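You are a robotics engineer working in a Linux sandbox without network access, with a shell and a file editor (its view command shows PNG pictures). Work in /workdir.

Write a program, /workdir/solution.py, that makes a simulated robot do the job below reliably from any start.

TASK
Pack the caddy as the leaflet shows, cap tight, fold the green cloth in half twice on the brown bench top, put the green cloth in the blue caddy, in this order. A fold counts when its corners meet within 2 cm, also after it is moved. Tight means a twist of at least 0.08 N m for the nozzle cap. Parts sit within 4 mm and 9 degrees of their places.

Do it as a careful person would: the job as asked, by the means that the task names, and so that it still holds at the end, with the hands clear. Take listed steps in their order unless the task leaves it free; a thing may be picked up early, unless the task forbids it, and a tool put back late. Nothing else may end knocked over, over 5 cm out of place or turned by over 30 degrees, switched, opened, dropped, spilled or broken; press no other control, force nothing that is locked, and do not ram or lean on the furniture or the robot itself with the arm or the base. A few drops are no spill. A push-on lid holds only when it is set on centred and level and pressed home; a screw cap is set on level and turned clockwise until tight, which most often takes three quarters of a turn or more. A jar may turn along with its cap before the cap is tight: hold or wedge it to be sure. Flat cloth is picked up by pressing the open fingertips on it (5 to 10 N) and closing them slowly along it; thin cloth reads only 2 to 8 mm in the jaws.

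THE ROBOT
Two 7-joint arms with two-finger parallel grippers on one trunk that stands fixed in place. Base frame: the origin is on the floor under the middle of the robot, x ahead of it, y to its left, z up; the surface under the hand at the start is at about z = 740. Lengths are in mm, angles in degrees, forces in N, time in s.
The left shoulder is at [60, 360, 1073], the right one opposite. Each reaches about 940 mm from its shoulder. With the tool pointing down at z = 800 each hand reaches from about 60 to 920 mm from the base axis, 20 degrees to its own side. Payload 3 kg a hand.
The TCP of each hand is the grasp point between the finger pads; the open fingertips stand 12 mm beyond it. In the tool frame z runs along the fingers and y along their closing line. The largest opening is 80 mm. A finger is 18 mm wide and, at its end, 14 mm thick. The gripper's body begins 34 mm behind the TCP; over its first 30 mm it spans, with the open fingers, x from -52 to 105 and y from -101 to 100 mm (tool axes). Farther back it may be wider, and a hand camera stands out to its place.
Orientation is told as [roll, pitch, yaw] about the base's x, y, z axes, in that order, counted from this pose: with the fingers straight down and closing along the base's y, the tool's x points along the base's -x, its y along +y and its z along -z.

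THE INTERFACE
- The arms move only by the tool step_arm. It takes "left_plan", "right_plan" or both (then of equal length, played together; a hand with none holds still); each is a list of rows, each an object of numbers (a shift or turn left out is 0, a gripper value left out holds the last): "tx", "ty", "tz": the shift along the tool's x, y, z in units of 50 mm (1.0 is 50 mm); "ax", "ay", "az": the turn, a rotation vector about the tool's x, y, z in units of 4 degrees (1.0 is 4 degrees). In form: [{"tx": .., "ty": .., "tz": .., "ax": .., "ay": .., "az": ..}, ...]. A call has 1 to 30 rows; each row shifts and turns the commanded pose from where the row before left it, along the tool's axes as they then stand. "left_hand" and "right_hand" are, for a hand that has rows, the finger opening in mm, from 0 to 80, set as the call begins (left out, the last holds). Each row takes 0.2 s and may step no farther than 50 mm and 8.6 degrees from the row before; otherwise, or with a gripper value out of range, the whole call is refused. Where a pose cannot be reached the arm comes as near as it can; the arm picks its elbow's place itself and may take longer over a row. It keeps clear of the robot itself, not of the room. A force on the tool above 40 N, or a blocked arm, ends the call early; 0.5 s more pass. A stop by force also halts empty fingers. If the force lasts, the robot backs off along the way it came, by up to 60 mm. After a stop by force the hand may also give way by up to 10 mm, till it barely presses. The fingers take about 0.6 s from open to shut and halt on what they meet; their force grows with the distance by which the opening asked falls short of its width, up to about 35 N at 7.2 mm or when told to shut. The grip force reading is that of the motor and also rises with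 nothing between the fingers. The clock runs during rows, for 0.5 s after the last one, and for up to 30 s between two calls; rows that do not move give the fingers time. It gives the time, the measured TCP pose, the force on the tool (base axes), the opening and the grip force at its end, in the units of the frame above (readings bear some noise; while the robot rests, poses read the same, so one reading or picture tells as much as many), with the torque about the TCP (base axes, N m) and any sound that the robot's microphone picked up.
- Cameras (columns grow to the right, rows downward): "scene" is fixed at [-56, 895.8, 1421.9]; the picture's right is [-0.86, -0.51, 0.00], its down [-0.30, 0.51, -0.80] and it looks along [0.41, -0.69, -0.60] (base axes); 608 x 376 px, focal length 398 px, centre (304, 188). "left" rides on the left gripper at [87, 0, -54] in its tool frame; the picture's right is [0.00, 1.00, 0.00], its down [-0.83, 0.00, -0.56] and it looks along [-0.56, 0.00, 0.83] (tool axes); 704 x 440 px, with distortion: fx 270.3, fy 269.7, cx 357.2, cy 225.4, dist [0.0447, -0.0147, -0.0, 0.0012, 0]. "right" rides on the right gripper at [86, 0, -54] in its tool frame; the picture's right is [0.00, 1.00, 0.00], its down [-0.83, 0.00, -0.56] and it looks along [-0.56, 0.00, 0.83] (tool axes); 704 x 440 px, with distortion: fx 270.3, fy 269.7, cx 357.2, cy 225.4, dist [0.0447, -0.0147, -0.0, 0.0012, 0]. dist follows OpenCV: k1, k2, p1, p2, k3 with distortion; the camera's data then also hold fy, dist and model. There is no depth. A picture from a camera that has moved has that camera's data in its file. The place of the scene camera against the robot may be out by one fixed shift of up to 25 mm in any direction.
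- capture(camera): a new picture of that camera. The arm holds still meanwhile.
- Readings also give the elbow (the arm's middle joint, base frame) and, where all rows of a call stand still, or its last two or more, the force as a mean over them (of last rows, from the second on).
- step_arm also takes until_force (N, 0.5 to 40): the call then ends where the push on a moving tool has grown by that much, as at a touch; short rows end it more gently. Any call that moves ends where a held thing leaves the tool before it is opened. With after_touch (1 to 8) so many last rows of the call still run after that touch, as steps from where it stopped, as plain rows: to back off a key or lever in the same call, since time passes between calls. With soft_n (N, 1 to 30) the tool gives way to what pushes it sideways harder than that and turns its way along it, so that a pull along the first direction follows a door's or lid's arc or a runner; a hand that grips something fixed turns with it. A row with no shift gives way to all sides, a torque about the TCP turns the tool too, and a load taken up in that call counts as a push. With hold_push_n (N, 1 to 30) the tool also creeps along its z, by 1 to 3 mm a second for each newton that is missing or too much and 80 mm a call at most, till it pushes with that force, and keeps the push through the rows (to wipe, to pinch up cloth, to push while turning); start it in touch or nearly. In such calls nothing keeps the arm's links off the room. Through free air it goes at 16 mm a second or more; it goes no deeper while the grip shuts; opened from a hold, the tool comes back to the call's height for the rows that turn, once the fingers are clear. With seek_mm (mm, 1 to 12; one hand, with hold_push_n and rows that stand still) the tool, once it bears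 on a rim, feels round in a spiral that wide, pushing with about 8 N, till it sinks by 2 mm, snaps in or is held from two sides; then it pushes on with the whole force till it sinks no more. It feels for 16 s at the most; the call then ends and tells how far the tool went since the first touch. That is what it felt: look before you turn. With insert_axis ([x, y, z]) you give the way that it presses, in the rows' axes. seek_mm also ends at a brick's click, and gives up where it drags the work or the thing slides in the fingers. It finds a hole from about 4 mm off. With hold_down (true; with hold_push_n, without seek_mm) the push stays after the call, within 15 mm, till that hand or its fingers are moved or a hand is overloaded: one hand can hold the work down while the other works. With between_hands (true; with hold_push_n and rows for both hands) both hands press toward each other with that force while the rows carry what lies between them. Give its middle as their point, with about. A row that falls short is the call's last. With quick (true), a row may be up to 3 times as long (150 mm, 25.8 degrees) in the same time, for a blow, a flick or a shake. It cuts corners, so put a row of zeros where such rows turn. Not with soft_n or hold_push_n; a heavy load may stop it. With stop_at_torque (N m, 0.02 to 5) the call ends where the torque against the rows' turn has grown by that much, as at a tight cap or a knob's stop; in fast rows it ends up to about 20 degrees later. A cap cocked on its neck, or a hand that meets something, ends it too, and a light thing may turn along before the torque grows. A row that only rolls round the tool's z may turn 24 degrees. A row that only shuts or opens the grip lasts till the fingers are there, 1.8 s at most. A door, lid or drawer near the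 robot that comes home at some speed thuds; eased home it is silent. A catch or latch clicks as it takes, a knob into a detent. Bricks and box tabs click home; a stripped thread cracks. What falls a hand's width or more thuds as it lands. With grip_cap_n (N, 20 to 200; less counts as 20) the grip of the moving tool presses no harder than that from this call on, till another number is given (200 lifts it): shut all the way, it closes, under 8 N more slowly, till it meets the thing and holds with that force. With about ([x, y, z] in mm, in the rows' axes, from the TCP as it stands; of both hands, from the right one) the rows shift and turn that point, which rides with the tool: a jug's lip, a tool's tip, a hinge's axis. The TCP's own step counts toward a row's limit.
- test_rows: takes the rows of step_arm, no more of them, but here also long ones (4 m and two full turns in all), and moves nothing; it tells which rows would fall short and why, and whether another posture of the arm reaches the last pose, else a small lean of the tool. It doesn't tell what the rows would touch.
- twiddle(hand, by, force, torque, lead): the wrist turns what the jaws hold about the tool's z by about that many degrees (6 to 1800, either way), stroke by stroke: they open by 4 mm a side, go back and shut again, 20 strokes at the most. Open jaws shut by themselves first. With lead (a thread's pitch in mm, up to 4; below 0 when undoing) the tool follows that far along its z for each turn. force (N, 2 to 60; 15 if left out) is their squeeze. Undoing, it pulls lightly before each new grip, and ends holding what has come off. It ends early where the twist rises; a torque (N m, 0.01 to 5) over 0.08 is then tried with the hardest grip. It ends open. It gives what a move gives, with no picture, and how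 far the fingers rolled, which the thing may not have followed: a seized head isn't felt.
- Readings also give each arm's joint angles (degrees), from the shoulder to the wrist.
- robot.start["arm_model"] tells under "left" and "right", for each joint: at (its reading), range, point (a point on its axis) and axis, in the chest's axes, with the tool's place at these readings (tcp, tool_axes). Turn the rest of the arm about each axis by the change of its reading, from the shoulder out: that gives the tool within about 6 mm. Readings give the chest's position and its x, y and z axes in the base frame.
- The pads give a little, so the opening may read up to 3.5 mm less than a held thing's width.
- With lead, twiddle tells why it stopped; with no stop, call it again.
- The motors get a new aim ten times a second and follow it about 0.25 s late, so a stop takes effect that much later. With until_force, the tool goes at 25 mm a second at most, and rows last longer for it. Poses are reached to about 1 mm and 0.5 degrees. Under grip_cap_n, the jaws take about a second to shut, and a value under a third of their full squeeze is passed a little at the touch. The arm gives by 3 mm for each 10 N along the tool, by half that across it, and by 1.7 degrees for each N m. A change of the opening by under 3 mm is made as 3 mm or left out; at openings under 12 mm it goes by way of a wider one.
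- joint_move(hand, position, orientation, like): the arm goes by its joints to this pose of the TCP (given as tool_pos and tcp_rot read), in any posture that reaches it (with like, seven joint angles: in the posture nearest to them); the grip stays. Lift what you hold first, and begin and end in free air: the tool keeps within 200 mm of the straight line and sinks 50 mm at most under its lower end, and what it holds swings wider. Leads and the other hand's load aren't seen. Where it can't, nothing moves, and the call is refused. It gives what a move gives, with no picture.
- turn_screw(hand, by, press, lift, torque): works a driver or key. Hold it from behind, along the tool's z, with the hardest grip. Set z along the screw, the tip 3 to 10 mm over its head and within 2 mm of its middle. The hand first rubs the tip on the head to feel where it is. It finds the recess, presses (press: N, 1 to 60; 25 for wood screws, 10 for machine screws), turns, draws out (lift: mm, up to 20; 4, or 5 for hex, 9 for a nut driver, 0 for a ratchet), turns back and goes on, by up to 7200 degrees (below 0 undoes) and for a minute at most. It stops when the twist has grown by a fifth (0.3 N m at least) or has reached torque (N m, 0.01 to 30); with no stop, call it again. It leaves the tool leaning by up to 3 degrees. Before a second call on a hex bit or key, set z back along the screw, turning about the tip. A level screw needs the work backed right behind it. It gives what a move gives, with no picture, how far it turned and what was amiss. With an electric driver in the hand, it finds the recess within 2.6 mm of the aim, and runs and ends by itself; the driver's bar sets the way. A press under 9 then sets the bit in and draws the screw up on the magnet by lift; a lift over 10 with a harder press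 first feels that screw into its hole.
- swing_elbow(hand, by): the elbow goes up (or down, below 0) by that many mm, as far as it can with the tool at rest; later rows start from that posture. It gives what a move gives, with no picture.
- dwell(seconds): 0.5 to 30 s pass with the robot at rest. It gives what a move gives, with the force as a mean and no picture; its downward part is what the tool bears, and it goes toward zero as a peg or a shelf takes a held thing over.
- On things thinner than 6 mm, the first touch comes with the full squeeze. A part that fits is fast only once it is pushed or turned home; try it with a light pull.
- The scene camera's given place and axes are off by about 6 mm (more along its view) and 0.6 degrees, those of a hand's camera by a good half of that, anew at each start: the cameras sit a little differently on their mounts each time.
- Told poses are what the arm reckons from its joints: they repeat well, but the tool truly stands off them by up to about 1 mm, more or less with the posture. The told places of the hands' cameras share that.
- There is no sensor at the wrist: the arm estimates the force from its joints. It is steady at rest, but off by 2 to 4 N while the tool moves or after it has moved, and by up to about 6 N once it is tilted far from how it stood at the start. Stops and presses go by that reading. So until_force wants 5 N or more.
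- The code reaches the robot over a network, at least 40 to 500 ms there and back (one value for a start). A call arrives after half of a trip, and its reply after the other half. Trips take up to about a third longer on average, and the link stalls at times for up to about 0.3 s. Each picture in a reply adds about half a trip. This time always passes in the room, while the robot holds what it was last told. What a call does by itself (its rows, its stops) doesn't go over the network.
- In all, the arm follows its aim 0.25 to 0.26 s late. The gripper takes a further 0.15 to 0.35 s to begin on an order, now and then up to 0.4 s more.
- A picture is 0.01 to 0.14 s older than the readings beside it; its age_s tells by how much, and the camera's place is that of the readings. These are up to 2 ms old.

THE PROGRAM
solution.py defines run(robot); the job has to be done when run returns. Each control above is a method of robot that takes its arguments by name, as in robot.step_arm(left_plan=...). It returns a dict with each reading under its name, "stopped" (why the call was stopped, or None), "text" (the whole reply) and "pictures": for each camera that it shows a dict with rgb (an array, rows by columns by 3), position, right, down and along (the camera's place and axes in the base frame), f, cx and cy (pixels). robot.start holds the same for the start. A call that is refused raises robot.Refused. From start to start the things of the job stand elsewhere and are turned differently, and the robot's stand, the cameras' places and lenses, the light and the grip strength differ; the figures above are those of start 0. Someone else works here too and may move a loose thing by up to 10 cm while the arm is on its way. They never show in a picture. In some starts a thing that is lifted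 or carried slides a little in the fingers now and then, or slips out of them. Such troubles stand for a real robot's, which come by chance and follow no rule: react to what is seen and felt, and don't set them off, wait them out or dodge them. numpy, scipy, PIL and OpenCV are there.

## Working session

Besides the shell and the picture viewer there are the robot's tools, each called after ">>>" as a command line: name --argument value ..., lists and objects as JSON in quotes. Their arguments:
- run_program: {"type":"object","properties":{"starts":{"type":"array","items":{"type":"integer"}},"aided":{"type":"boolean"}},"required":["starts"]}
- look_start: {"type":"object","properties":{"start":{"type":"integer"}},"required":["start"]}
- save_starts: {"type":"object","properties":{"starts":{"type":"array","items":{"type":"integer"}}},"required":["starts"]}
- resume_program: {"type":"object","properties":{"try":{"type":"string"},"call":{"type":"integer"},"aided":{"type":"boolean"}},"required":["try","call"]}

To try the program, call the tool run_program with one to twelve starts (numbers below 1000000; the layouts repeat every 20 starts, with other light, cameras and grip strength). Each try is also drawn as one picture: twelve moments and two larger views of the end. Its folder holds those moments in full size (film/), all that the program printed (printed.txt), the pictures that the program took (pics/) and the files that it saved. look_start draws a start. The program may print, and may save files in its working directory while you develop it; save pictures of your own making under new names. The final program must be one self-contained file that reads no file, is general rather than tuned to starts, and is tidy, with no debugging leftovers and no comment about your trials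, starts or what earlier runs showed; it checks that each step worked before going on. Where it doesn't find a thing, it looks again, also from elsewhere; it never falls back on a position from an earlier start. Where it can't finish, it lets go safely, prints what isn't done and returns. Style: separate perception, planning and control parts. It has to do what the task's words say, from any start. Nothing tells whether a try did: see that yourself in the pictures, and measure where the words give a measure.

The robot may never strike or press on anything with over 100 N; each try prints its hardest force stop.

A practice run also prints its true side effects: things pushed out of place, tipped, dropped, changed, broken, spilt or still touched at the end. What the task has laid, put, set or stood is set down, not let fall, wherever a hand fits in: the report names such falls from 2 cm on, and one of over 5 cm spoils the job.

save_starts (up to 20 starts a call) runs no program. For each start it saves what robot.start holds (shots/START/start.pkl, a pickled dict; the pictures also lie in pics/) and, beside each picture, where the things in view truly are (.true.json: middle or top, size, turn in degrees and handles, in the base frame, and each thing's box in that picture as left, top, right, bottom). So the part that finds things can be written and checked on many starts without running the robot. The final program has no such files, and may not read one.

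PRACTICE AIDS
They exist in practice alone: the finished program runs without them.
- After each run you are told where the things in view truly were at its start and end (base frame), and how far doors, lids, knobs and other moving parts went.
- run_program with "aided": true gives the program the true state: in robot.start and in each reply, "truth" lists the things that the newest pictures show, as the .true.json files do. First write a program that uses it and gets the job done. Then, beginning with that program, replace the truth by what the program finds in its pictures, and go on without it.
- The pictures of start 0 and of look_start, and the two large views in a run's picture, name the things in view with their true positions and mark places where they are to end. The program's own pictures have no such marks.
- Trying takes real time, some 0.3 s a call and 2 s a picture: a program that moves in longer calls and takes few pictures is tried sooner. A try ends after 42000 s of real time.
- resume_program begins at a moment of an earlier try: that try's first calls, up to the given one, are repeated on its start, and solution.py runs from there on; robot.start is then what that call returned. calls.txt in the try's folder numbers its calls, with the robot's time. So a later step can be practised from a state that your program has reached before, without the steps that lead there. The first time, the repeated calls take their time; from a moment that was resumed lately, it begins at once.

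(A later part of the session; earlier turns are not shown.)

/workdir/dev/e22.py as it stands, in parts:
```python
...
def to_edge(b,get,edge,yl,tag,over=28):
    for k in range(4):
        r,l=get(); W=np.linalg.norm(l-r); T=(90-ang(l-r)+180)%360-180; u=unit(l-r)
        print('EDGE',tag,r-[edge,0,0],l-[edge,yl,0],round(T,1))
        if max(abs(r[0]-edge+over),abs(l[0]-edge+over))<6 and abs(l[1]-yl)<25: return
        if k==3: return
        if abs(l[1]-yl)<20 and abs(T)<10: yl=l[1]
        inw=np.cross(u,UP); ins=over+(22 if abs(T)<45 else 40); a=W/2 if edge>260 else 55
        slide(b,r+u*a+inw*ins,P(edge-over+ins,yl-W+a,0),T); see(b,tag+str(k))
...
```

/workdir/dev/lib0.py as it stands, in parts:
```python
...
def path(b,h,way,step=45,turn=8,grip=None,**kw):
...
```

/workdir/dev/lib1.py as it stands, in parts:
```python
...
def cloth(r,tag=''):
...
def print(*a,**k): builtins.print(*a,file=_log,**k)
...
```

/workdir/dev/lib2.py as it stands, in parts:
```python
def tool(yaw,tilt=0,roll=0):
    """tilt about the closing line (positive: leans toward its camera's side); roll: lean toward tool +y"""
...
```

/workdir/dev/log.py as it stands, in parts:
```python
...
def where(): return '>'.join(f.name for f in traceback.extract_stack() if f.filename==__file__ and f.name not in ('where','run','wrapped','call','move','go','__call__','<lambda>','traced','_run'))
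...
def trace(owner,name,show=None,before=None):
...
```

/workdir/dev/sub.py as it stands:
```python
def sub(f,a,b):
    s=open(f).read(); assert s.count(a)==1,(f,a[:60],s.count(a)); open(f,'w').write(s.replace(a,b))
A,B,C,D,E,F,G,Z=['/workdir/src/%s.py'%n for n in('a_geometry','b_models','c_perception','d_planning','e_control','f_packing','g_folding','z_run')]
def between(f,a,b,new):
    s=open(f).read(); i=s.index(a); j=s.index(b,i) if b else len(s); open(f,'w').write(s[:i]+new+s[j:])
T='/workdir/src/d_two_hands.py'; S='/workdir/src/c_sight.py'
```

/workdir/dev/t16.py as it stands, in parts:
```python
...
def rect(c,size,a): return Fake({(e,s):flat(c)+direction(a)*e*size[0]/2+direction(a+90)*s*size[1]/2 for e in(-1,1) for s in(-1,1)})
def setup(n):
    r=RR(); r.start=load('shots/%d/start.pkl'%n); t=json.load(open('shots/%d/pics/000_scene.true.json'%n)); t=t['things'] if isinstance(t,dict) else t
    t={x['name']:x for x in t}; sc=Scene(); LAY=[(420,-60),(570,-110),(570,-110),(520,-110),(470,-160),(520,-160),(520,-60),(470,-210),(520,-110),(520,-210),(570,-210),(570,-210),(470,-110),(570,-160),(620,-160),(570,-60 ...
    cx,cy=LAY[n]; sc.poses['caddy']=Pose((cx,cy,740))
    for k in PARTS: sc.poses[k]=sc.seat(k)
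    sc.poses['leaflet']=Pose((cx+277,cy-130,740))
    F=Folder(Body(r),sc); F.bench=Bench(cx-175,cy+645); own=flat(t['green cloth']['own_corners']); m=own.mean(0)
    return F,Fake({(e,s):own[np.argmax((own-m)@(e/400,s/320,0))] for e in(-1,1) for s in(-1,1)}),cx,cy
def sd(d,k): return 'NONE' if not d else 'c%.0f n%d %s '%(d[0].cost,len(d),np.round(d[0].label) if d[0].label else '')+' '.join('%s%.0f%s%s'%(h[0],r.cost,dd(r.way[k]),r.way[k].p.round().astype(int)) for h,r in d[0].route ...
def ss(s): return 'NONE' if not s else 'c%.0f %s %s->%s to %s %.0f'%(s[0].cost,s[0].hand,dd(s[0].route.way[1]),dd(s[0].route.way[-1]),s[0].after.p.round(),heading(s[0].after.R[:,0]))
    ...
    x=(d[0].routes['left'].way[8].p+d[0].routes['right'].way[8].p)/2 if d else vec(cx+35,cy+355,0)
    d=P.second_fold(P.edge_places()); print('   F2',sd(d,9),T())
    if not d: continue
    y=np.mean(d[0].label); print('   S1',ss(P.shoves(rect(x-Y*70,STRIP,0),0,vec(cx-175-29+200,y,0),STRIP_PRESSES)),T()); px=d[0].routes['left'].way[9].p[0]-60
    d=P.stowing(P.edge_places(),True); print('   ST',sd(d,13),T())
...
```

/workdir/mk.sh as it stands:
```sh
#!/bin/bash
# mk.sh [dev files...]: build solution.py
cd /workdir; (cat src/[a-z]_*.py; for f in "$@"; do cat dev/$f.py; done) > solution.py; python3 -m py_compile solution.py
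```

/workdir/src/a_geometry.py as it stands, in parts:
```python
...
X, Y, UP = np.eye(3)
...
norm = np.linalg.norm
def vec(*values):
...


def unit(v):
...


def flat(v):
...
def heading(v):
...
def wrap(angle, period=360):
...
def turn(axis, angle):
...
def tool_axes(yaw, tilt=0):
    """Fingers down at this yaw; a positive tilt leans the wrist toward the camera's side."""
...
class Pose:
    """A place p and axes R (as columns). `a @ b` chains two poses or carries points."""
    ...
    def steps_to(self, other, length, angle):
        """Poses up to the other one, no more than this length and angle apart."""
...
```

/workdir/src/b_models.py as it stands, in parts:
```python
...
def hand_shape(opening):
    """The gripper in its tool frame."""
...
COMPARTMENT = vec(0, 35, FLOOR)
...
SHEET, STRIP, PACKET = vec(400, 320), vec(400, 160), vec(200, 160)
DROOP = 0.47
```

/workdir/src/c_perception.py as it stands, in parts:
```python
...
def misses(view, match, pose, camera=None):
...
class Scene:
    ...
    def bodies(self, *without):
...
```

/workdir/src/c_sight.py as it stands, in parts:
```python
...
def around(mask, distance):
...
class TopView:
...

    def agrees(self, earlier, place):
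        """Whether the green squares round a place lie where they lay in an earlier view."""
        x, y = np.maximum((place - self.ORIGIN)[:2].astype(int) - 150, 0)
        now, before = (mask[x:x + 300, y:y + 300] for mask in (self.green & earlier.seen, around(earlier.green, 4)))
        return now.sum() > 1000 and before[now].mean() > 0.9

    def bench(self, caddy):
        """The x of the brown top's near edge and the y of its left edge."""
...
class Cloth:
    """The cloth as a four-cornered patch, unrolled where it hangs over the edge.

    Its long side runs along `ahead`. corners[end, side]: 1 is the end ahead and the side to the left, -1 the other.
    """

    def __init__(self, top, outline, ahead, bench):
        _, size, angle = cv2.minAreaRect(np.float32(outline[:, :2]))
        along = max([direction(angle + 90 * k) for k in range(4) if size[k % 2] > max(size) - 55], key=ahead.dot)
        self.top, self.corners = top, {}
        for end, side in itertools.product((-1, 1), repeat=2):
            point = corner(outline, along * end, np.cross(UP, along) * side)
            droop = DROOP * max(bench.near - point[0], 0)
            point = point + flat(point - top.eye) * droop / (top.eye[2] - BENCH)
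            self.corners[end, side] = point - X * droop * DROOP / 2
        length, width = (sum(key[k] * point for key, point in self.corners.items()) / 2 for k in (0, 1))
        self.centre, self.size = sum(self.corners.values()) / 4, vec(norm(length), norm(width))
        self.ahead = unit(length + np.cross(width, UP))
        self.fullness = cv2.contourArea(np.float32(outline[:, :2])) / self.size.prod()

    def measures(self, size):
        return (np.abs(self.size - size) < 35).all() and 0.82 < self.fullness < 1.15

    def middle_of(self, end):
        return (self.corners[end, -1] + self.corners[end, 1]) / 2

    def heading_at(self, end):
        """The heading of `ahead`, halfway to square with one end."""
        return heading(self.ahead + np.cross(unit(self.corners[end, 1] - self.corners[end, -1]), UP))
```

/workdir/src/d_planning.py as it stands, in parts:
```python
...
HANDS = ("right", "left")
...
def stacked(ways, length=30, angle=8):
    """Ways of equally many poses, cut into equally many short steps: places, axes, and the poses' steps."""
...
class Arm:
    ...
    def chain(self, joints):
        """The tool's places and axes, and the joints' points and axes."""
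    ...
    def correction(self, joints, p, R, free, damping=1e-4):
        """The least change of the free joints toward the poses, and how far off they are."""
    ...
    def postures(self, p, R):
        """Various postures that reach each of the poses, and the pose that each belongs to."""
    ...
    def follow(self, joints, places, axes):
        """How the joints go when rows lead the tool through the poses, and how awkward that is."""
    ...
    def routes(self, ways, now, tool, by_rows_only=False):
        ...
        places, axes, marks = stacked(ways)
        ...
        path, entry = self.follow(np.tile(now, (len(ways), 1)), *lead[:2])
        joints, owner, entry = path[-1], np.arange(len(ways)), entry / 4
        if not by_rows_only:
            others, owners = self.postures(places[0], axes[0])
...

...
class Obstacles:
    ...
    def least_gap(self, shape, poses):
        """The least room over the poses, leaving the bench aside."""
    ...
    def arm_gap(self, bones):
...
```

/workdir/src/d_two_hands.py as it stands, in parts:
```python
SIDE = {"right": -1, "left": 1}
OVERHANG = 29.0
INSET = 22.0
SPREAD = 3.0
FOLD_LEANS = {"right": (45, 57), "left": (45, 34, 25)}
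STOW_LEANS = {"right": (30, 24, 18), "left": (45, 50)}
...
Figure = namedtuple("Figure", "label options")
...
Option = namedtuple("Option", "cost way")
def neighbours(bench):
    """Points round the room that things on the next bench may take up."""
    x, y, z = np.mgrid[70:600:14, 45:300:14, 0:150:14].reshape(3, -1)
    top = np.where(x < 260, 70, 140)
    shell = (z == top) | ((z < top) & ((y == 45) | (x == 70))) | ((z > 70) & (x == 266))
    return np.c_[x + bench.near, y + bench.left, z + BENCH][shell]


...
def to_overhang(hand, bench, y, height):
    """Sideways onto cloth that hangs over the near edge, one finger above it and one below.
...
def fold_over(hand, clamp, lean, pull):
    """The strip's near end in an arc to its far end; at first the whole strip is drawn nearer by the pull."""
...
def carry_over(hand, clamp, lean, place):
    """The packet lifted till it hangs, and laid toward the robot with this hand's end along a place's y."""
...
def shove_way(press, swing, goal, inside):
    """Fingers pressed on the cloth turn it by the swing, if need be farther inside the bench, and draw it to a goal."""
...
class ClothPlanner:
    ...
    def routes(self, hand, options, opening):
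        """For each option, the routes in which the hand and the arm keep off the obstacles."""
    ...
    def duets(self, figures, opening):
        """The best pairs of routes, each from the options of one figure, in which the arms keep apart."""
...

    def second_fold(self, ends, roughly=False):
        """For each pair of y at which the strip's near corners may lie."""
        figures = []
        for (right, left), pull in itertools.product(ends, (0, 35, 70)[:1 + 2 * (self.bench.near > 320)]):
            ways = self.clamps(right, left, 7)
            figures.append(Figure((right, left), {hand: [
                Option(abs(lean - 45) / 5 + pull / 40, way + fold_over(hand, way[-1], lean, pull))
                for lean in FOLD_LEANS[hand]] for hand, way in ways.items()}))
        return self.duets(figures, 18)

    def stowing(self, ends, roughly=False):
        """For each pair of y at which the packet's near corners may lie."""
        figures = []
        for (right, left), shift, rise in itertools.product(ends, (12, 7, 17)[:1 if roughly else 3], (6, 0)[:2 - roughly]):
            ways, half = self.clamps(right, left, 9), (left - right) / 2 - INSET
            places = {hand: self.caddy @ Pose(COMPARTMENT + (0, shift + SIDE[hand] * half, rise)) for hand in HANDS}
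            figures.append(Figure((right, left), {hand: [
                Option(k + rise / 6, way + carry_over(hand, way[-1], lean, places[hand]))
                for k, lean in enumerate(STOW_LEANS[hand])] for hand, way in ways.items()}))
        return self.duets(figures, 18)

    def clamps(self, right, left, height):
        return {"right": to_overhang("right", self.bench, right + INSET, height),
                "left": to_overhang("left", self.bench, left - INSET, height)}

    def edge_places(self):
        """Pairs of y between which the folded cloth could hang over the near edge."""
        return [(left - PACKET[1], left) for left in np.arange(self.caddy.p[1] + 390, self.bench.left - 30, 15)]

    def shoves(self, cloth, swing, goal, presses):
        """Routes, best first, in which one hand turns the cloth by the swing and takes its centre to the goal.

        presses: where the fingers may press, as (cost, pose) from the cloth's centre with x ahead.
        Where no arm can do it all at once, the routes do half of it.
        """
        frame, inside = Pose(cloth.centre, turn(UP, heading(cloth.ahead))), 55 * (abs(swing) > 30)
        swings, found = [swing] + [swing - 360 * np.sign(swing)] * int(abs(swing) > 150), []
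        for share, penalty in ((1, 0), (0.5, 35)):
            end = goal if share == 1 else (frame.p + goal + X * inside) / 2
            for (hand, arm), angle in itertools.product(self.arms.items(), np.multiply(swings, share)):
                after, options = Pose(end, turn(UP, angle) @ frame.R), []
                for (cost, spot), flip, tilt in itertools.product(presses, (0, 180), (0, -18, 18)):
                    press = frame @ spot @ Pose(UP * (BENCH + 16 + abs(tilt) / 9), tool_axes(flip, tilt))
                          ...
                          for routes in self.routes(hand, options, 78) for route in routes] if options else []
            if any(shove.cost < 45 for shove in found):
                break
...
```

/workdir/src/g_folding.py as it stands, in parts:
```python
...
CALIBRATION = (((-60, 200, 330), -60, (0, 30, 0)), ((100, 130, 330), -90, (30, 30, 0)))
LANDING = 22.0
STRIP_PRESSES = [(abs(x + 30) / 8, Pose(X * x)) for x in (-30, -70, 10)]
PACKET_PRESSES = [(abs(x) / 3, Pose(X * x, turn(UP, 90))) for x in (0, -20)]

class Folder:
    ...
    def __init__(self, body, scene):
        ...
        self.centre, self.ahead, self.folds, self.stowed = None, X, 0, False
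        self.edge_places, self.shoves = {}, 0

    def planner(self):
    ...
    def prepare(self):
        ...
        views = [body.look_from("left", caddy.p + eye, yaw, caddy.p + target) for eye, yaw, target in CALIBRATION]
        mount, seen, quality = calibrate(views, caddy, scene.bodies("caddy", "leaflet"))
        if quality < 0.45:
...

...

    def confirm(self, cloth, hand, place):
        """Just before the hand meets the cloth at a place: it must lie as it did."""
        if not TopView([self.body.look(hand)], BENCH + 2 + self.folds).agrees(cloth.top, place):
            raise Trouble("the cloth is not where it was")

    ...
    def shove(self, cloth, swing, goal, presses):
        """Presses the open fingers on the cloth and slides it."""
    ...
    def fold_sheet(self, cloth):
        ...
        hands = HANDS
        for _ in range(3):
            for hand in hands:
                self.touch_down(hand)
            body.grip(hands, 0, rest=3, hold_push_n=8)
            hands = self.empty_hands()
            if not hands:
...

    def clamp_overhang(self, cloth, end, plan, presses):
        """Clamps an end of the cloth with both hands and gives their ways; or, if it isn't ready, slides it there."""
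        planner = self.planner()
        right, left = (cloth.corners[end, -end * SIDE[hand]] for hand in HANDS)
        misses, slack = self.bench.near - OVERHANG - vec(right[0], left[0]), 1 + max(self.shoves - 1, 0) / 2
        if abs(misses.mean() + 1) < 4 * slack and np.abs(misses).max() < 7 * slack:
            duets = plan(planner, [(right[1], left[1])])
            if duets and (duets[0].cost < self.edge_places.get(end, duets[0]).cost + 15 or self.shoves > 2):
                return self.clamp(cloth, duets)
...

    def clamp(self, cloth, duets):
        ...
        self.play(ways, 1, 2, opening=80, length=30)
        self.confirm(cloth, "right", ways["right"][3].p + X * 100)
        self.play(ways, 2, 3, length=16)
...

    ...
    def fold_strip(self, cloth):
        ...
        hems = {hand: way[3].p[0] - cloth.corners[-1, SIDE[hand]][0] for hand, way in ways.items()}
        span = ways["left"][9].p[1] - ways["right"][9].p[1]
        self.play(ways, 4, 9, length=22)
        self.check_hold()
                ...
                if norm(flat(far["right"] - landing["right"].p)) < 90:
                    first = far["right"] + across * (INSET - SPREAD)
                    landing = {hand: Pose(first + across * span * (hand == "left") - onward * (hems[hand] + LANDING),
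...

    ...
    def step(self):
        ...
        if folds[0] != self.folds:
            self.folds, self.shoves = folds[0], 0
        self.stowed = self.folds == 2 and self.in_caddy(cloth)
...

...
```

View /workdir/dev/v.png

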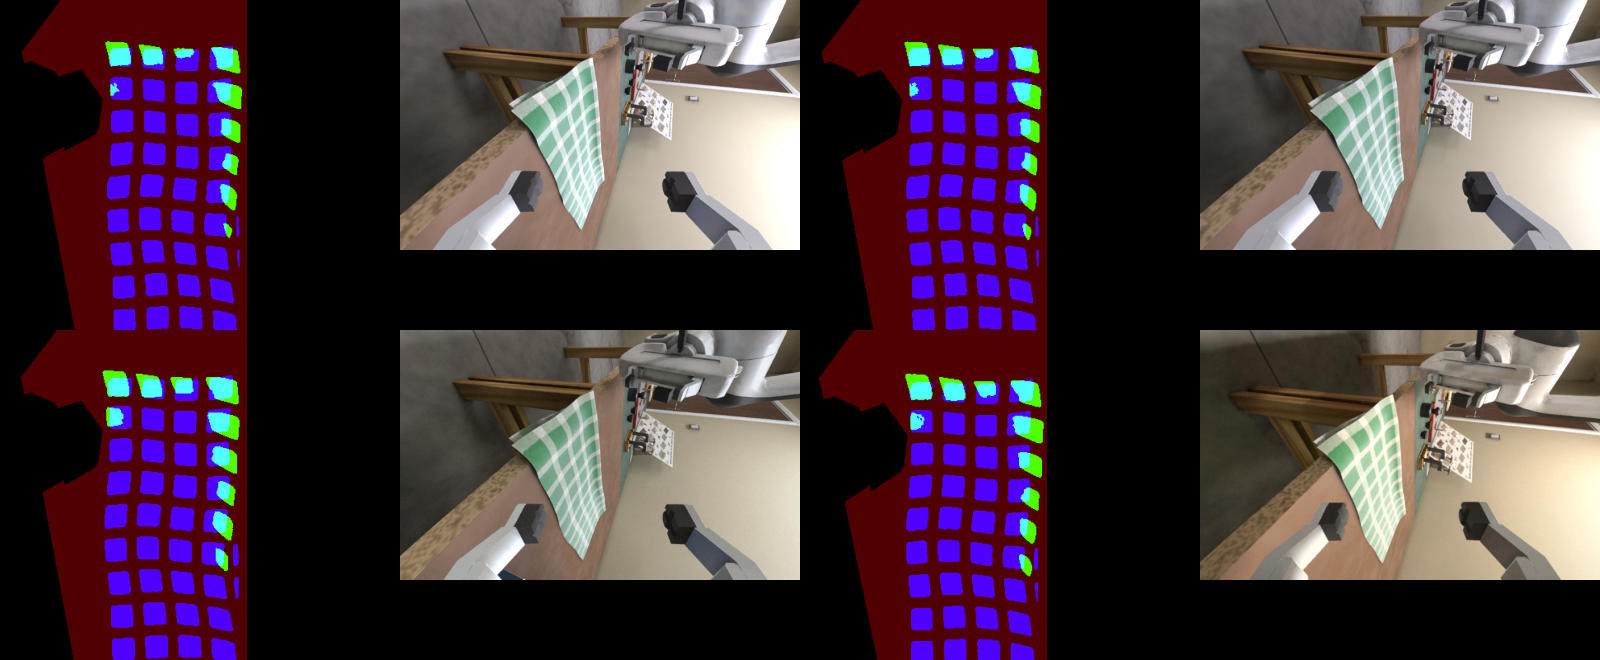

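```bash
cd /workdir && cat > /tmp/e.py <<'EOF'
exec(open('/workdir/dev/sub.py').read())
sub(D,'''        joints, owner, entry = path[-1], np.arange(len(ways)), entry / 4
''','''        either_way = [np.trace(tool.R.T @ way[0].R) < -0.97 for way in ways]
        joints, owner, entry = path[-1], np.arange(len(ways)), np.where(either_way, np.inf, entry / 4)
''')
sub(T,'np.mgrid[70:600:14, 45:300:14, 0:150:14]','np.mgrid[70:600:14, 33:300:14, 0:150:14]')
sub(T,'(y == 45)','(y == 33)')
sub(T,'self.bench.left - 30, 15','self.bench.left - 40, 15')
sub(T,'OVERHANG = 29.0','OVERHANG = 34.0')
sub(S,'''    def agrees(self, earlier, place):''','''    def agrees(self, earlier, place, slack):''')
sub(S,'around(earlier.green, 4)','around(earlier.green, slack)')
sub(S,'''    def measures(self''','''    def lengths(self):
        return {side: norm(self.corners[1, side] - self.corners[-1, side]) for side in (-1, 1)}

    def unroll(self, end, lengths):
        """An end that hangs down is seen short: its corners are set by the known lengths of the sides."""
        for side, length in lengths.items():
            other = self.corners[-end, side]
            self.corners[end, side] = other + unit(self.corners[end, side] - other) * length
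        self.centre = sum(self.corners.values()) / 4

    def measures(self''')
sub(S,'''    """The cloth as a four-cornered patch, unrolled where it hangs over the edge.
''','''    """The cloth as a four-cornered patch.
''')
sub(S,'''            self.corners[end, side] = point - X * droop * DROOP / 2
''','''            self.corners[end, side] = point - X * droop * DROOP / 2
        self.overhang = bench.near - min(point[0] for point in self.corners.values())
''')
sub(G,'''scene.bodies("caddy", "leaflet"))''','''scene.bodies("caddy", "leaflet"), KNOWN_POSE)''')
sub(G,'''LANDING = 22.0''','''KNOWN_POSE = (0.3, 0.3, 0.3, 0.02, 0.02, 0.05)
LANDING = 18.0''')
sub(G,'''    def confirm(self, cloth, hand, place):''','''    def confirm(self, cloth, hand, place, slack=4):''')
sub(G,'agrees(cloth.top, place)','agrees(cloth.top, place, slack)')
sub(G,'''ways["right"][3].p + X * 100)''','''ways["right"][3].p + X * 100, slack=12)''')
sub(G,'''        planner = self.planner()
        right, left =''','''        planner = self.planner()
        if cloth.overhang > 12:
            cloth.unroll(end, self.lengths or dict.fromkeys((-1, 1), (STRIP, PACKET)[self.folds - 1][0] + 6))
        else:
            self.lengths = cloth.lengths()
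        right, left =''')
sub(G,'''self.folds, self.shoves = folds[0], 0''','''self.folds, self.shoves, self.lengths = folds[0], 0, None''')
sub(G,'''        self.edge_places, self.shoves = {}, 0''','''        self.edge_places, self.shoves, self.lengths = {}, 0, None''')
sub(G,'abs(misses.mean() + 1) < 4 * slack','abs(misses.mean()) < 4 * slack')
EOF
python3 /tmp/e.py; sed -i 's/F.bench=Bench(cx-175,cy+645)/F.bench=Bench(cx-175,cy+658)/; s/cx-175-29/cx-175-34/g' dev/t16.py
cat > dev/t19.py <<'EOF'
exec(open('/workdir/dev/t16.py').read().split("if __name__")[0])
for n in map(int,sys.argv[1:]):
    F,c,cx,cy=setup(n); P=F.planner(); print('layout',n,P.bench)
    for yl in range(330,int(P.bench.left-20),15):
        ways=P.clamps(yl-160,yl,7); out=[]
        for hand,leans in (('right',(45,57,70)),('left',(45,34,25,15))):
            for lean in leans:
                way=ways[hand]+fold_over(hand,ways[hand][-1],lean,0); r=P.arms[hand].routes([way],*P.states[hand])[0]
                gap=P.obstacles.least_gap(hand_shape(18),(pose for a,b in zip(way[1:],way[2:]) for pose in a.steps_to(b,60,30)))
                out.append('%s%d:%s/%.0f/%s'%(hand[0],lean,'%.0f'%r[0].cost if r else '-',gap,'%.0f'%max(P.obstacles.arm_gap(x.bones) for x in r) if r else '-'))
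        print(yl,' '.join(out))
EOF
OMP_NUM_THREADS=1 timeout 550 python3 dev/t19.py 7 0 4
```

```text
layout 7 Bench(near=295, left=448)
330 r45:30/20/13 r57:31/20/13 r70:31/16/13 l45:-/-20/- l34:-/14/- l25:-/20/- l15:-/20/-
345 r45:32/20/13 r57:33/20/13 r70:33/20/13 l45:-/-9/- l34:-/2/- l25:-/20/- l15:-/20/-
360 r45:34/20/13 r57:35/20/13 r70:35/20/13 l45:-/-18/- l34:-/-8/- l25:-/15/- l15:-/20/-
375 r45:36/20/13 r57:37/20/13 r70:37/20/13 l45:-/-6/- l34:-/-3/- l25:-/3/- l15:-/20/-
390 r45:41/20/13 r57:41/20/13 r70:43/20/13 l45:13/-6/-35 l34:19/-14/-11 l25:24/-9/8 l15:29/14/13
405 r45:48/20/13 r57:48/20/13 r70:50/20/13 l45:10/-2/-35 l34:16/-15/-11 l25:22/-21/5 l15:27/1/13
420 r45:-/20/- r57:57/20/13 r70:-/20/- l45:7/-13/-35 l34:14/-6/-11 l25:19/-1/5 l15:25/-12/13
layout 0 Bench(near=245, left=598)
330 r45:33/7/13 r57:33/-5/13 r70:34/-10/-9 l45:-/20/- l34:-/20/- l25:-/20/- l15:-/20/-
345 r45:36/19/13 r57:36/5/13 r70:37/-22/-9 l45:-/20/- l34:-/20/- l25:-/20/- l15:-/20/-
360 r45:39/19/13 r57:39/5/13 r70:39/-0/-9 l45:-/20/- l34:-/20/- l25:-/20/- l15:-/20/-
375 r45:41/19/13 r57:41/9/13 r70:42/-20/-9 l45:-/20/- l34:-/20/- l25:-/20/- l15:-/20/-
390 r45:44/18/13 r57:43/17/13 r70:44/-15/-9 l45:-/20/- l34:-/20/- l25:-/20/- l15:-/20/-
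405 r45:46/19/13 r57:45/19/13 r70:46/-10/-9 l45:-/20/- l34:-/20/- l25:-/20/- l15:-/20/-
420 r45:48/20/13 r57:47/20/13 r70:47/-6/-9 l45:-/18/- l34:-/20/- l25:-/20/- l15:-/20/-
435 r45:53/20/13 r57:52/20/13 r70:53/-1/-8 l45:-/8/- l34:-/20/- l25:-/20/- l15:-/20/-
450 r45:-/20/- r57:-/20/- r70:-/4/- l45:13/-0/-4 l34:23/20/13 l25:30/20/13 l15:73/20/13
465 r45:-/20/- r57:-/20/- r70:-/9/- l45:9/-10/-16 l34:19/20/13 l25:27/20/13 l15:40/20/13
480 r45:-/20/- r57:-/20/- r70:-/13/- l45:6/-20/-27 l34:15/14/12 l25:23/20/13 l15:32/20/13
495 r45:-/20/- r57:-/20/- r70:-/18/- l45:6/-9/-34 l34:11/2/2 l25:20/20/13 l15:29/20/13
510 r45:-/20/- r57:-/20/- r70:-/20/- l45:5/-18/-34 l34:7/-8/-6 l25:16/15/13 l15:25/20/13
525 r45:-/20/- r57:-/20/- r70:-/20/- l45:5/-6/-34 l34:6/-3/-10 l25:12/3/13 l15:22/20/13
540 r45:-/20/- r57:-/20/- r70:-/20/- l45:4/-6/-35 l34:5/-14/-11 l25:8/-9/8 l15:18/14/13
555 r45:-/20/- r57:-/20/- r70:-/20/- l45:4/-2/-35 l34:5/-15/-11 l25:6/-21/5 l15:14/1/13
570 r45:-/20/- r57:-/20/- r70:-/20/- l45:4/-13/-35 l34:5/-6/-11 l25:6/-1/5 l15:10/-12/13
layout 4 Bench(near=295, left=498)
330 r45:27/20/13 r57:28/20/13 r70:29/0/-6 l45:-/11/- l34:-/20/- l25:-/20/- l15:-/20/-
345 r45:30/20/13 r57:31/20/13 r70:31/5/-3 l45:-/1/- l34:-/20/- l25:-/20/- l15:-/20/-
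360 r45:33/20/13 r57:33/20/13 r70:34/10/4 l45:-/-7/- l34:-/20/- l25:-/20/- l15:-/20/-
375 r45:36/20/13 r57:36/20/13 r70:37/14/13 l45:-/-17/- l34:-/17/- l25:-/20/- l15:-/20/-
390 r45:41/20/13 r57:40/20/13 r70:43/19/13 l45:12/-5/-32 l34:19/6/5 l25:24/20/13 l15:28/20/13
405 r45:49/20/13 r57:48/20/13 r70:51/20/13 l45:8/-15/-35 l34:16/-4/-4 l25:21/20/13 l15:27/20/13
420 r45:-/20/- r57:-/20/- r70:-/20/- l45:4/-5/-35 l34:12/-16/-9 l25:19/7/13 l15:25/20/13
435 r45:-/20/- r57:-/20/- r70:-/20/- l45:3/-6/-35 l34:9/-10/-11 l25:15/-4/10 l15:22/18/13
450 r45:-/20/- r57:-/20/- r70:-/20/- l45:3/-6/-35 l34:5/-16/-11 l25:13/-17/6 l15:20/5/13
465 r45:-/20/- r57:-/20/- r70:-/20/- l45:2/-9/-35 l34:3/-3/-11 l25:9/-2/5 l15:17/-7/13
```

```bash
cd /workdir && cat > dev/t20.py <<'EOF'
exec(open('/workdir/dev/t16.py').read().split("if __name__")[0])
F,c,cx,cy=setup(0); P=F.planner()
for hand,yls,leans in (('right',(435,440,445,450,460,480),(45,57)),('left',(420,430,435,440,445,450),(34,))):
  for yl in yls:
    ways=P.clamps(yl-160,yl,7); out=[]
    for lean in leans:
        way=ways[hand]+fold_over(hand,ways[hand][-1],lean,0); out.append('%d:'%lean)
        for k in range(2,len(way)+1):
            r=P.arms[hand].routes([way[:k]],*P.states[hand])[0]; out.append('%.0f'%r[0].cost if r else '-')
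        if r: out.append(str(r[0].joints.round()))
    print(hand,yl,' '.join(out))
for hand in HANDS:
    w=P.clamps(280,440,7)[hand]; w+=fold_over(hand,w[-1],45,0); print(hand,[ (flat(p@vec(100,0,-68)-P.arms[hand].shoulder).round()[:2].tolist()) for p in w])
EOF
OMP_NUM_THREADS=1 timeout 550 python3 dev/t20.py; grep -n "def hand_shape" -B3 -A22 src/b_models.py
```

```text
right 435 45: 38 38 40 46 46 47 47 47 53 53 53 [ 54.   9.  20. 130. 159.  29. -78.] 57: 38 38 40 46 46 46 46 47 52 52 52 [ 54.   9.  20. 130. 159.  29. -78.]
right 440 45: 38 38 41 46 46 47 47 48 53 53 54 [ 54.  10.  20. 129. 159.  29. -79.] 57: 38 38 41 46 46 46 46 47 52 52 53 [ 54.  10.  20. 129. 159.  29. -79.]
right 445 45: 39 39 41 46 46 47 47 48 54 55 55 [ 54.  11.  20. 128. 159.  28. -79.] 57: 39 39 41 46 46 46 46 47 53 54 55 [ 54.  11.  20. 128. 159.  28. -79.]
right 450 45: 39 39 41 - - - - - - - - 57: 39 39 41 - - - - - - - -
right 460 45: 40 40 42 - - - - - - - - 57: 40 40 42 - - - - - - - -
right 480 45: 41 41 45 - - - - - - - - 57: 41 41 45 - - - - - - - -
left 420 34: 6 6 - - - - - - - - -
left 430 34: 6 6 - - - - - - - - -
left 435 34: 5 5 - - - - - - - - -
left 440 34: 5 5 5 7 18 25 25 25 25 25 25 [-48. -13. -20. 157.  28.  99. -69.]
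left 445 34: 5 5 5 6 17 24 24 24 24 24 24 [-49. -12. -20. 156.  27. 100. -69.]
left 450 34: 5 5 5 6 15 23 23 23 23 23 23 [-49. -12. -20. 155.  27. 100. -69.]
right [[52.0, 539.0], [52.0, 539.0], [52.0, 543.0], [52.0, 605.0], [52.0, 605.0], [112.0, 600.0], [240.0, 678.0], [322.0, 680.0], [444.0, 681.0], [507.0, 682.0], [536.0, 682.0], [486.0, 682.0]]
left [[58.0, 171.0], [58.0, 171.0], [58.0, 167.0], [58.0, 105.0], [58.0, 105.0], [104.0, 80.0], [262.0, 38.0], [342.0, 38.0], [457.0, 38.0], [517.0, 38.0], [546.0, 38.0], [496.0, 38.0]]
138-
139-
140-@functools.lru_cache(None)
141:def hand_shape(opening):
142-    """The gripper in its tool frame."""
143-    return Shape(finger_shape(opening).solids + HAND_BODY, spacing=40)
144-
145-
146-Grasp = namedtuple("Grasp", "pose width cost makeshift", defaults=[False])
147-
148-
149-def holds(height, closing, width, cost, short=0, tilts=range(-90, 91, 10)):
150-    """Grasps across a part's axis at this height, with the closing line at this heading."""
151-    return [Grasp(Pose(UP * height, tool_axes(closing - 90, tilt)).back(short), width, cost) for tilt in tilts]
152-
153-
154-class Part:
155-    """A thing to pack. Its frame stands at the middle of its foot, as it is to sit in the caddy.
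156-
157-    twins: turns that leave it looking the same. rests: turns in which it can be set on a level top;
158-    tipped: those in which it may come to lie besides.
159-    """
160-
161-    def __init__(self, name, solids, twins, rests, grasps, tipped=()):
162-        self.name, self.shape, self.twins = name, Shape(solids, spacing=3), twins
163-        self.height = self.shape.corners[:, 2].max()
```

```bash
cd /workdir && cat > dev/t20.py <<'EOF'
exec(open('/workdir/dev/t16.py').read().split("if __name__")[0])
F,c,cx,cy=setup(0); P=F.planner(); hand='right'; arm=P.arms[hand]
for yl in (445,460):
    ways=P.clamps(yl-160,yl,7); way=ways[hand]+fold_over(hand,ways[hand][-1],45,0)
    pl,ax,marks=stacked([way]); J,_=arm.postures(pl[0],ax[0]); 
    for j in J:
        path,cost=arm.follow(j[None],pl,ax); err=[round(norm(arm.chain(path[m])[0][0]-way[k].p)) for k,m in enumerate(marks)]
        print(yl,cost.round(),err[:8],*[path[marks[k],0].round().astype(int) for k in (0,3,4,6)])
EOF
OMP_NUM_THREADS=1 timeout 550 python3 dev/t20.py
```

```text
445 [inf] [0, 0, 0, 0, 2, 0, 0, 0] [ 35  13  40 127 161  27 -85] [  47   54   27  106  162   41 -105] [ 59  39  16 112 164  38 -92] [ 49  40  20 102  62  28  68]
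445 [51.] [0, 0, 0, 0, 1, 0, 0, 0] [ 54  11  20 128 159  28 -79] [ 60  50  14 107 164  44 -94] [ 62  39  13 112 164  39 -90] [ 50  40  18 101  64  29  67]
445 [68.] [0, 0, 0, 0, 1, 0, 0, 0] [ 74  10   0 128 158  30 -74] [ 63  50  11 107 164  45 -92] [ 62  39  13 112 164  39 -90] [ 50  40  18 101  64  29  67]
445 [inf] [0, 0, 0, 0, 1, 0, 0, 0] [ 94  11 -20 129 157  31 -70] [ 63  50  11 107 164  45 -92] [ 62  39  13 112 164  39 -90] [ 50  40  18 101  64  29  67]
445 [inf] [0, 0, 0, 0, 1, 0, 0, 0] [114  13 -40 129 155  33 -65] [ 63  50  11 107 164  45 -92] [ 62  39  13 112 164  39 -90] [ 50  40  18 101  64  29  67]
445 [inf] [0, 5, 0, 0, 1, 0, 0, 0] [139  22 -65 131 153  37 -52] [ 63  50  11 107 164  45 -92] [ 62  39  13 112 164  39 -90] [ 50  40  18 101  64  29  67]
460 [inf] [0, 0, 0, 0, 2, 0, 0, 0] [ 35  16  40 124 162  25 -88] [  48   56   27  102  162   39 -105] [ 66  40   9 109 164  38 -87] [54 41 14 98 65 31 68]
460 [inf] [0, 0, 0, 0, 2, 0, 0, 0] [ 55  13  20 125 160  27 -80] [ 61  52  14 103 164  42 -94] [ 66  40   9 109 164  38 -87] [55 41 13 98 65 31 68]
460 [inf] [0, 0, 0, 0, 2, 0, 0, 0] [ 75  12   0 125 158  29 -74] [ 62  52  13 103 164  43 -93] [ 66  40   9 109 164  38 -87] [55 41 13 98 65 31 68]
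460 [inf] [0, 0, 0, 0, 2, 0, 0, 0] [ 95  13 -20 126 157  30 -69] [ 62  52  13 103 164  43 -93] [ 66  40   9 109 164  38 -87] [55 41 13 98 65 31 68]
460 [inf] [0, 1, 0, 0, 2, 0, 0, 0] [115  15 -40 126 155  32 -63] [ 62  52  13 103 164  43 -93] [ 66  40   9 109 164  38 -87] [55 41 13 98 65 31 68]
460 [inf] [0, 7, 0, 0, 2, 0, 0, 0] [139  26 -65 128 153  38 -48] [ 62  52  13 103 164  43 -93] [ 66  40   9 109 164  38 -87] [55 41 13 98 65 31 68]
```

```bash
cd /workdir && cat > /tmp/e.py <<'EOF'
exec(open('/workdir/dev/sub.py').read())
sub(D,'''            for _ in range(3):
                change, error = self.correction(joints, p, R, free)
                free &= (joints + change > self.low) & (joints + change < self.high)
                joints = np.clip(joints + change, self.low, self.high)
''','''            for k in range(4):
                if k < 3 or not free.all():
                    change, error = self.correction(joints, p, R, free)
                    free &= (joints + change > self.low) & (joints + change < self.high)
                    joints = np.clip(joints + change, self.low, self.high)
''')
sub(T,'INSET = 22.0','INSETS = (22, 14, 29)')
sub(T,'"left": (45, 34, 25)}','"left": (45, 34, 25, 15)}')
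between(T,'    def second_fold(','    def edge_places(','''    def second_fold(self, ends, roughly=False):
        """For each pair of y at which the strip's near corners may lie."""
        figures = []
        for pair, pull in itertools.product(ends, (0, 35, 70)[:1 + 2 * (self.bench.near > 320)]):
            figures.append(Figure(pair, {hand: [
                Option(cost + abs(lean - 45) / 5 + pull / 40, way + fold_over(hand, way[-1], lean, pull))
                for cost, way in self.clamps(hand, y, 7, roughly) for lean in FOLD_LEANS[hand]]
                for hand, y in zip(HANDS, pair)}))
        return self.duets(figures, 18)

    def stowing(self, ends, roughly=False):
        """For each pair of y at which the packet's near corners may lie."""
        figures = []
        for pair, shift, rise in itertools.product(ends, (12, 7, 17)[:1 if roughly else 3], (6, 0)[:2 - roughly]):
            place = self.caddy @ Pose(COMPARTMENT + (0, shift - np.mean(pair), rise))
            figures.append(Figure(pair, {hand: [
                Option(cost + k + rise / 6, way + carry_over(hand, way[-1], lean, place @ Pose(Y * way[-1].p[1])))
                for cost, way in self.clamps(hand, y, 9, roughly) for k, lean in enumerate(STOW_LEANS[hand])]
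                for hand, y in zip(HANDS, pair)}))
        return self.duets(figures, 18)

    def clamps(self, hand, y, height, roughly):
        """Ways onto the overhang from its end at this y. Rough planning leaves the other insets to spare."""
        return [Option(abs(inset - INSETS[0]) / 1.2, to_overhang(hand, self.bench, y - SIDE[hand] * inset, height))
                for inset in INSETS[:1 if roughly else None]]

''')
sub(T,'self.bench.left - 40, 15','self.bench.left - 40, 10')
sub(G,'''        span = ways["left"][9].p[1] - ways["right"][9].p[1]
''','''        inset, span = np.diff([cloth.corners[-1, -1][1]] + [ways[hand][9].p[1] for hand in HANDS])
''')
sub(G,'across * (INSET - SPREAD)','across * inset')
EOF
python3 /tmp/e.py; sed -i 's/d=P.second_fold(P.edge_places())/d=P.second_fold(P.edge_places(),True)/' dev/t16.py; (OMP_NUM_THREADS=1 timeout 550 python3 dev/t16.py 0 7 4 > /tmp/a.txt &  OMP_NUM_THREADS=1 timeout 550 python3 dev/t16.py 10 9 14 12 > /tmp/b.txt; wait); cat /tmp/a.txt /tmp/b.txt
```

```text
0 (420, -60) [480. 327.   0.] -7 F1 c21 n150  r3(-7,0)[300 350 765] l5(-7,0)[660 304 765] 1s
   F2 c73 n150 [280. 440.] r53(-89,-45)[567 299 765] l21(90,-45)[577 421 765] 5s
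   S1 c10 right (0,0)->(0,0) to [411. 360.   0.] 0 5s
   ST c74 n83 [320. 480.] r59(-90,-24)[365 -71 784] l15(90,-50)[365  45 784] 11s
   S2 NONE 12s
   ST c72 n83 [320. 480.] r59(-90,-30)[365 -66 784] l12(90,-45)[365  50 784] 16s
7 (470, -210) [562. 164.   0.] 3 F1 c6 n150  r0(2,0)[380 156 765] l5(2,0)[743 171 765] 1s
   F2 c75 n73 [220. 380.] r40(-90,-57)[624 239 765] l36(90,-15)[627 361 765] 4s
   S1 c5 right (0,0)->(0,0) to [461. 300.   0.] 0 5s
   ST c59 n90 [240. 400.] r37(-90,-24)[ 415 -221  784] l22(90,-50)[ 415 -105  784] 10s
   S2 c35 left (-90,0)->(0,0) to [492. 310.   0.] 90 10s
   ST c57 n77 [240. 400.] r38(-90,-30)[ 415 -216  784] l18(90,-45)[ 415 -100  784] 15s
4 (470, -160) [553. 248.   0.] -8 F1 c22 n150  r3(-8,15)[374 274 765] l4(-8,0)[733 222 765] 1s
   F2 c60 n147 [220. 380.] r37(-89,-45)[624 239 765] l23(90,-34)[627 361 765] 4s
   S1 c4 right (0,0)->(0,0) to [461. 300.   0.] 0 5s
   ST c54 n58 [270. 430.] r42(-90,-24)[ 415 -171  784] l13(90,-50)[415 -55 784] 11s
   S2 c35 left (-90,0)->(-180,0) to [492. 325.   0.] -90 11s
   ST c52 n79 [270. 430.] r42(-90,-30)[ 415 -166  784] l9(90,-45)[415 -50 784] 15s
10 (570, -210) [604. 159.   0.] 1 F1 c12 n150  r3(0,15)[422 157 765] l9(0,15)[785 161 765] 1s
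   F2 c25 n150 [100. 260.] r15(-89,-45)[692 119 765] l11(90,-45)[692 241 765] 12s
   S1 c0 left (0,0)->(0,0) to [561. 180.   0.] 0 13s
   ST c25 n15 [130. 290.] r11(-90,-24)[ 515 -221  784] l15(90,-50)[ 515 -105  784] 20s
   S2 c4 left (90,0)->(-90,0) to [461. 210.   0.] -180 21s
   ST c23 n67 [130. 290.] r11(-90,-30)[ 515 -216  784] l11(90,-45)[ 515 -100  784] 26s
9 (520, -210) [570. 143.   0.] -5 F1 c12 n150  r7(174,-28)[389 160 765] l5(-5,15)[751 125 765] 1s
   F2 c37 n150 [150. 310.] r20(-89,-45)[677 169 765] l17(90,-34)[677 291 765] 11s
   S1 c0 left (0,0)->(0,0) to [511. 230.   0.] 0 11s
   ST c36 n66 [190. 350.] r21(-90,-24)[ 465 -221  784] l15(90,-50)[ 465 -105  784] 17s
   S2 c32 right (90,0)->(-90,0) to [411. 270.   0.] 180 18s
   ST c34 n74 [190. 350.] r21(-90,-30)[ 465 -216  784] l12(90,-45)[ 465 -100  784] 22s
14 (620, -160) [664. 202.   0.] -6 F1 c27 n150  r5(-5,28)[483 220 765] l18(-5,28)[845 184 765] 1s
   F2 c18 n150 [ 80. 240.] r13(-89,-45)[707  99 765] l5(90,-45)[707 221 765] 8s
   S1 c0 left (0,0)->(0,0) to [611. 160.   0.] 0 9s
   ST c16 n38 [180. 340.] r6(-90,-24)[ 565 -171  784] l9(90,-50)[565 -55 784] 17s
   S2 c3 left (-90,0)->(90,0) to [511. 260.   0.] 180 17s
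   ST c14 n73 [180. 340.] r7(-90,-30)[ 565 -166  784] l6(90,-45)[565 -50 784] 21s
12 (470, -110) [533. 329.   0.] -7 F1 c28 n150  r8(-7,15)[353 353 765] l0(-7,0)[713 305 765] 1s
   F2 c51 n150 [220. 380.] r37(-89,-45)[624 239 765] l15(90,-45)[627 361 765] 4s
   S1 c4 right (0,0)->(0,0) to [461. 300.   0.] 0 4s
   ST c57 n60 [270. 430.] r42(-90,-24)[ 415 -121  784] l15(90,-50)[415  -5 784] 10s
   S2 c35 left (-90,0)->(0,0) to [492. 325.   0.] 90 10s
   ST c55 n81 [270. 430.] r42(-90,-30)[ 415 -116  784] l12(90,-45)[415   0 784] 15s
```

```bash
cd /workdir && cat > /tmp/e.py <<'EOF'
exec(open('/workdir/dev/sub.py').read())
sub(T,'''        Where no arm can do it all at once, the routes do half of it.
''','''        Where no arm can do it all at once, the routes do a part of it.
''')
sub(T,'''        for share, penalty in ((1, 0), (0.5, 35)):
            end = goal if share == 1 else (frame.p + goal + X * inside) / 2
''','''        parts = [(1, goal, 0), (0.5, (frame.p + goal + X * inside) / 2, 35), (1, frame.p, 25), (0.5, frame.p, 45)]
        for share, end, penalty in parts[:4 if inside else 2]:
''')
sub(T,'if any(shove.cost < 45 for shove in found):','if any(shove.cost < 28 for shove in found):')
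EOF
python3 /tmp/e.py; cat >> dev/t16.py <<'EOF'
    s=P.shoves(rect(vec(px,y,0),PACKET,0),180,vec(cx-175-34+100,np.mean(d[0].label),0),PACKET_PRESSES)
    for _ in range(2):
        if not s or s[0].after.p[0]<cx-175-34+101: break
        a=heading(s[0].after.R[:,0]); s=P.shoves(rect(s[0].after.p,PACKET,a),wrap(180-a),vec(cx-175-34+100,np.mean(d[0].label),0),PACKET_PRESSES); print('   S3',ss(s))
EOF
(OMP_NUM_THREADS=1 timeout 550 python3 dev/t16.py 0 7  > /tmp/a.txt &  OMP_NUM_THREADS=1 timeout 550 python3 dev/t16.py 9 12 > /tmp/b.txt; wait); cat /tmp/a.txt /tmp/b.txt | grep -v "F2\|ST"; ./mk.sh log xc x20
```

```text
0 (420, -60) [480. 327.   0.] -7 F1 c21 n150  r3(-7,0)[300 350 765] l5(-7,0)[660 304 765] 1s
   S1 c10 right (0,0)->(0,0) to [411. 360.   0.] 0 5s
   S2 c26 left (90,0)->(-90,0) to [517. 360.   0.] -180 12s
   S3 NONE
7 (470, -210) [562. 164.   0.] 3 F1 c6 n150  r0(2,0)[380 156 765] l5(2,0)[743 171 765] 1s
   S1 c5 right (0,0)->(0,0) to [461. 300.   0.] 0 4s
   S2 c25 left (90,0)->(-90,0) to [567. 300.   0.] -180 11s
   S3 c18 right (90,18)->(90,18) to [361. 320.   0.] 180
9 (520, -210) [570. 143.   0.] -5 F1 c12 n150  r7(174,-28)[389 160 765] l5(-5,15)[751 125 765] 1s
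   S1 c0 left (0,0)->(0,0) to [511. 230.   0.] 0 11s
   S2 c27 left (-90,0)->(90,0) to [617. 230.   0.] 180 19s
   S3 c14 right (90,18)->(90,18) to [411. 270.   0.] 180
12 (470, -110) [533. 329.   0.] -7 F1 c28 n150  r8(-7,15)[353 353 765] l0(-7,0)[713 305 765] 1s
   S1 c4 right (0,0)->(0,0) to [461. 300.   0.] 0 5s
   S2 c26 left (90,0)->(-90,0) to [567. 300.   0.] -180 13s
   S3 c17 right (90,18)->(90,18) to [361. 350.   0.] 180
```

```bash
cd /workdir && cat > dev/t20.py <<'EOF'
exec(open('/workdir/dev/t16.py').read().split("if __name__")[0])
F,c,cx,cy=setup(0); P=F.planner(); arm=P.arms['right']
for y in (360,380,400):
  out=[]
  for dy in (0,-30):
    for tilt in (0,18,28):
        press=Pose((537,360+dy,757),tool_axes(90,tilt)); way=shove_way(press,0,vec(331,y+dy,0),0); r=arm.routes([way],*P.states['right'])[0]
        press=Pose((537,360+dy,757),tool_axes(-90,-tilt)); way=shove_way(press,0,vec(331,y+dy,0),0); r2=arm.routes([way],*P.states['right'])[0]
        out.append('%d/%d:%s,%s'%(dy,tilt,'%.0f'%r[0].cost if r else '-','%.0f'%r2[0].cost if r2 else '-'))
  print(y,*out)
for yl in (440,450,460,470,480): print(yl,sd(P.stowing([(yl-160,yl)],True),13))
EOF
OMP_NUM_THREADS=1 timeout 550 python3 dev/t20.py
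```

```text
360 0/0:-,- 0/18:-,- 0/28:35,- -30/0:-,- -30/18:17,52 -30/28:8,40
380 0/0:-,- 0/18:-,- 0/28:35,- -30/0:-,- -30/18:17,52 -30/28:8,40
400 0/0:-,- 0/18:-,- 0/28:35,- -30/0:-,- -30/18:17,52 -30/28:8,40
440 c77 n92 [280 440] r50(-90,-24)[365 -71 784] l27(90,-50)[365  45 784]
450 c77 n89 [290 450] r53(-90,-24)[365 -71 784] l24(90,-50)[365  45 784]
460 c76 n94 [300 460] r55(-90,-24)[365 -71 784] l21(90,-50)[365  45 784]
470 c76 n96 [310 470] r58(-90,-24)[365 -71 784] l18(90,-50)[365  45 784]
480 c74 n98 [320 480] r59(-90,-24)[365 -71 784] l15(90,-50)[365  45 784]
```

```bash
cd /workdir && cat > /tmp/e.py <<'EOF'
exec(open('/workdir/dev/sub.py').read())
sub(G,'[(abs(x) / 3, Pose(X * x, turn(UP, 90))) for x in (0, -20)]','[(abs(x) / 3 + abs(y) / 6, Pose((x, y, 0), turn(UP, 90))) for x in (0, -20) for y in (0, 30, -30)]')
sub(T,'(0, 180), (0, -18, 18)):','(0, 180), (0, -18, 18, -27, 27)):')
EOF
python3 /tmp/e.py; OMP_NUM_THREADS=1 timeout 550 python3 dev/t16.py 0 | grep -v "F2\|ST"; ./mk.sh log xc x20
```

```text
0 (420, -60) [480. 327.   0.] -7 F1 c21 n150  r3(-7,0)[300 350 765] l5(-7,0)[660 304 765] 1s
   S1 c10 right (0,0)->(0,0) to [411. 360.   0.] 0 5s
   S2 c26 left (90,0)->(-90,0) to [517. 360.   0.] -180 13s
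   S3 c19 right (90,18)->(90,18) to [311. 400.   0.] 180
```

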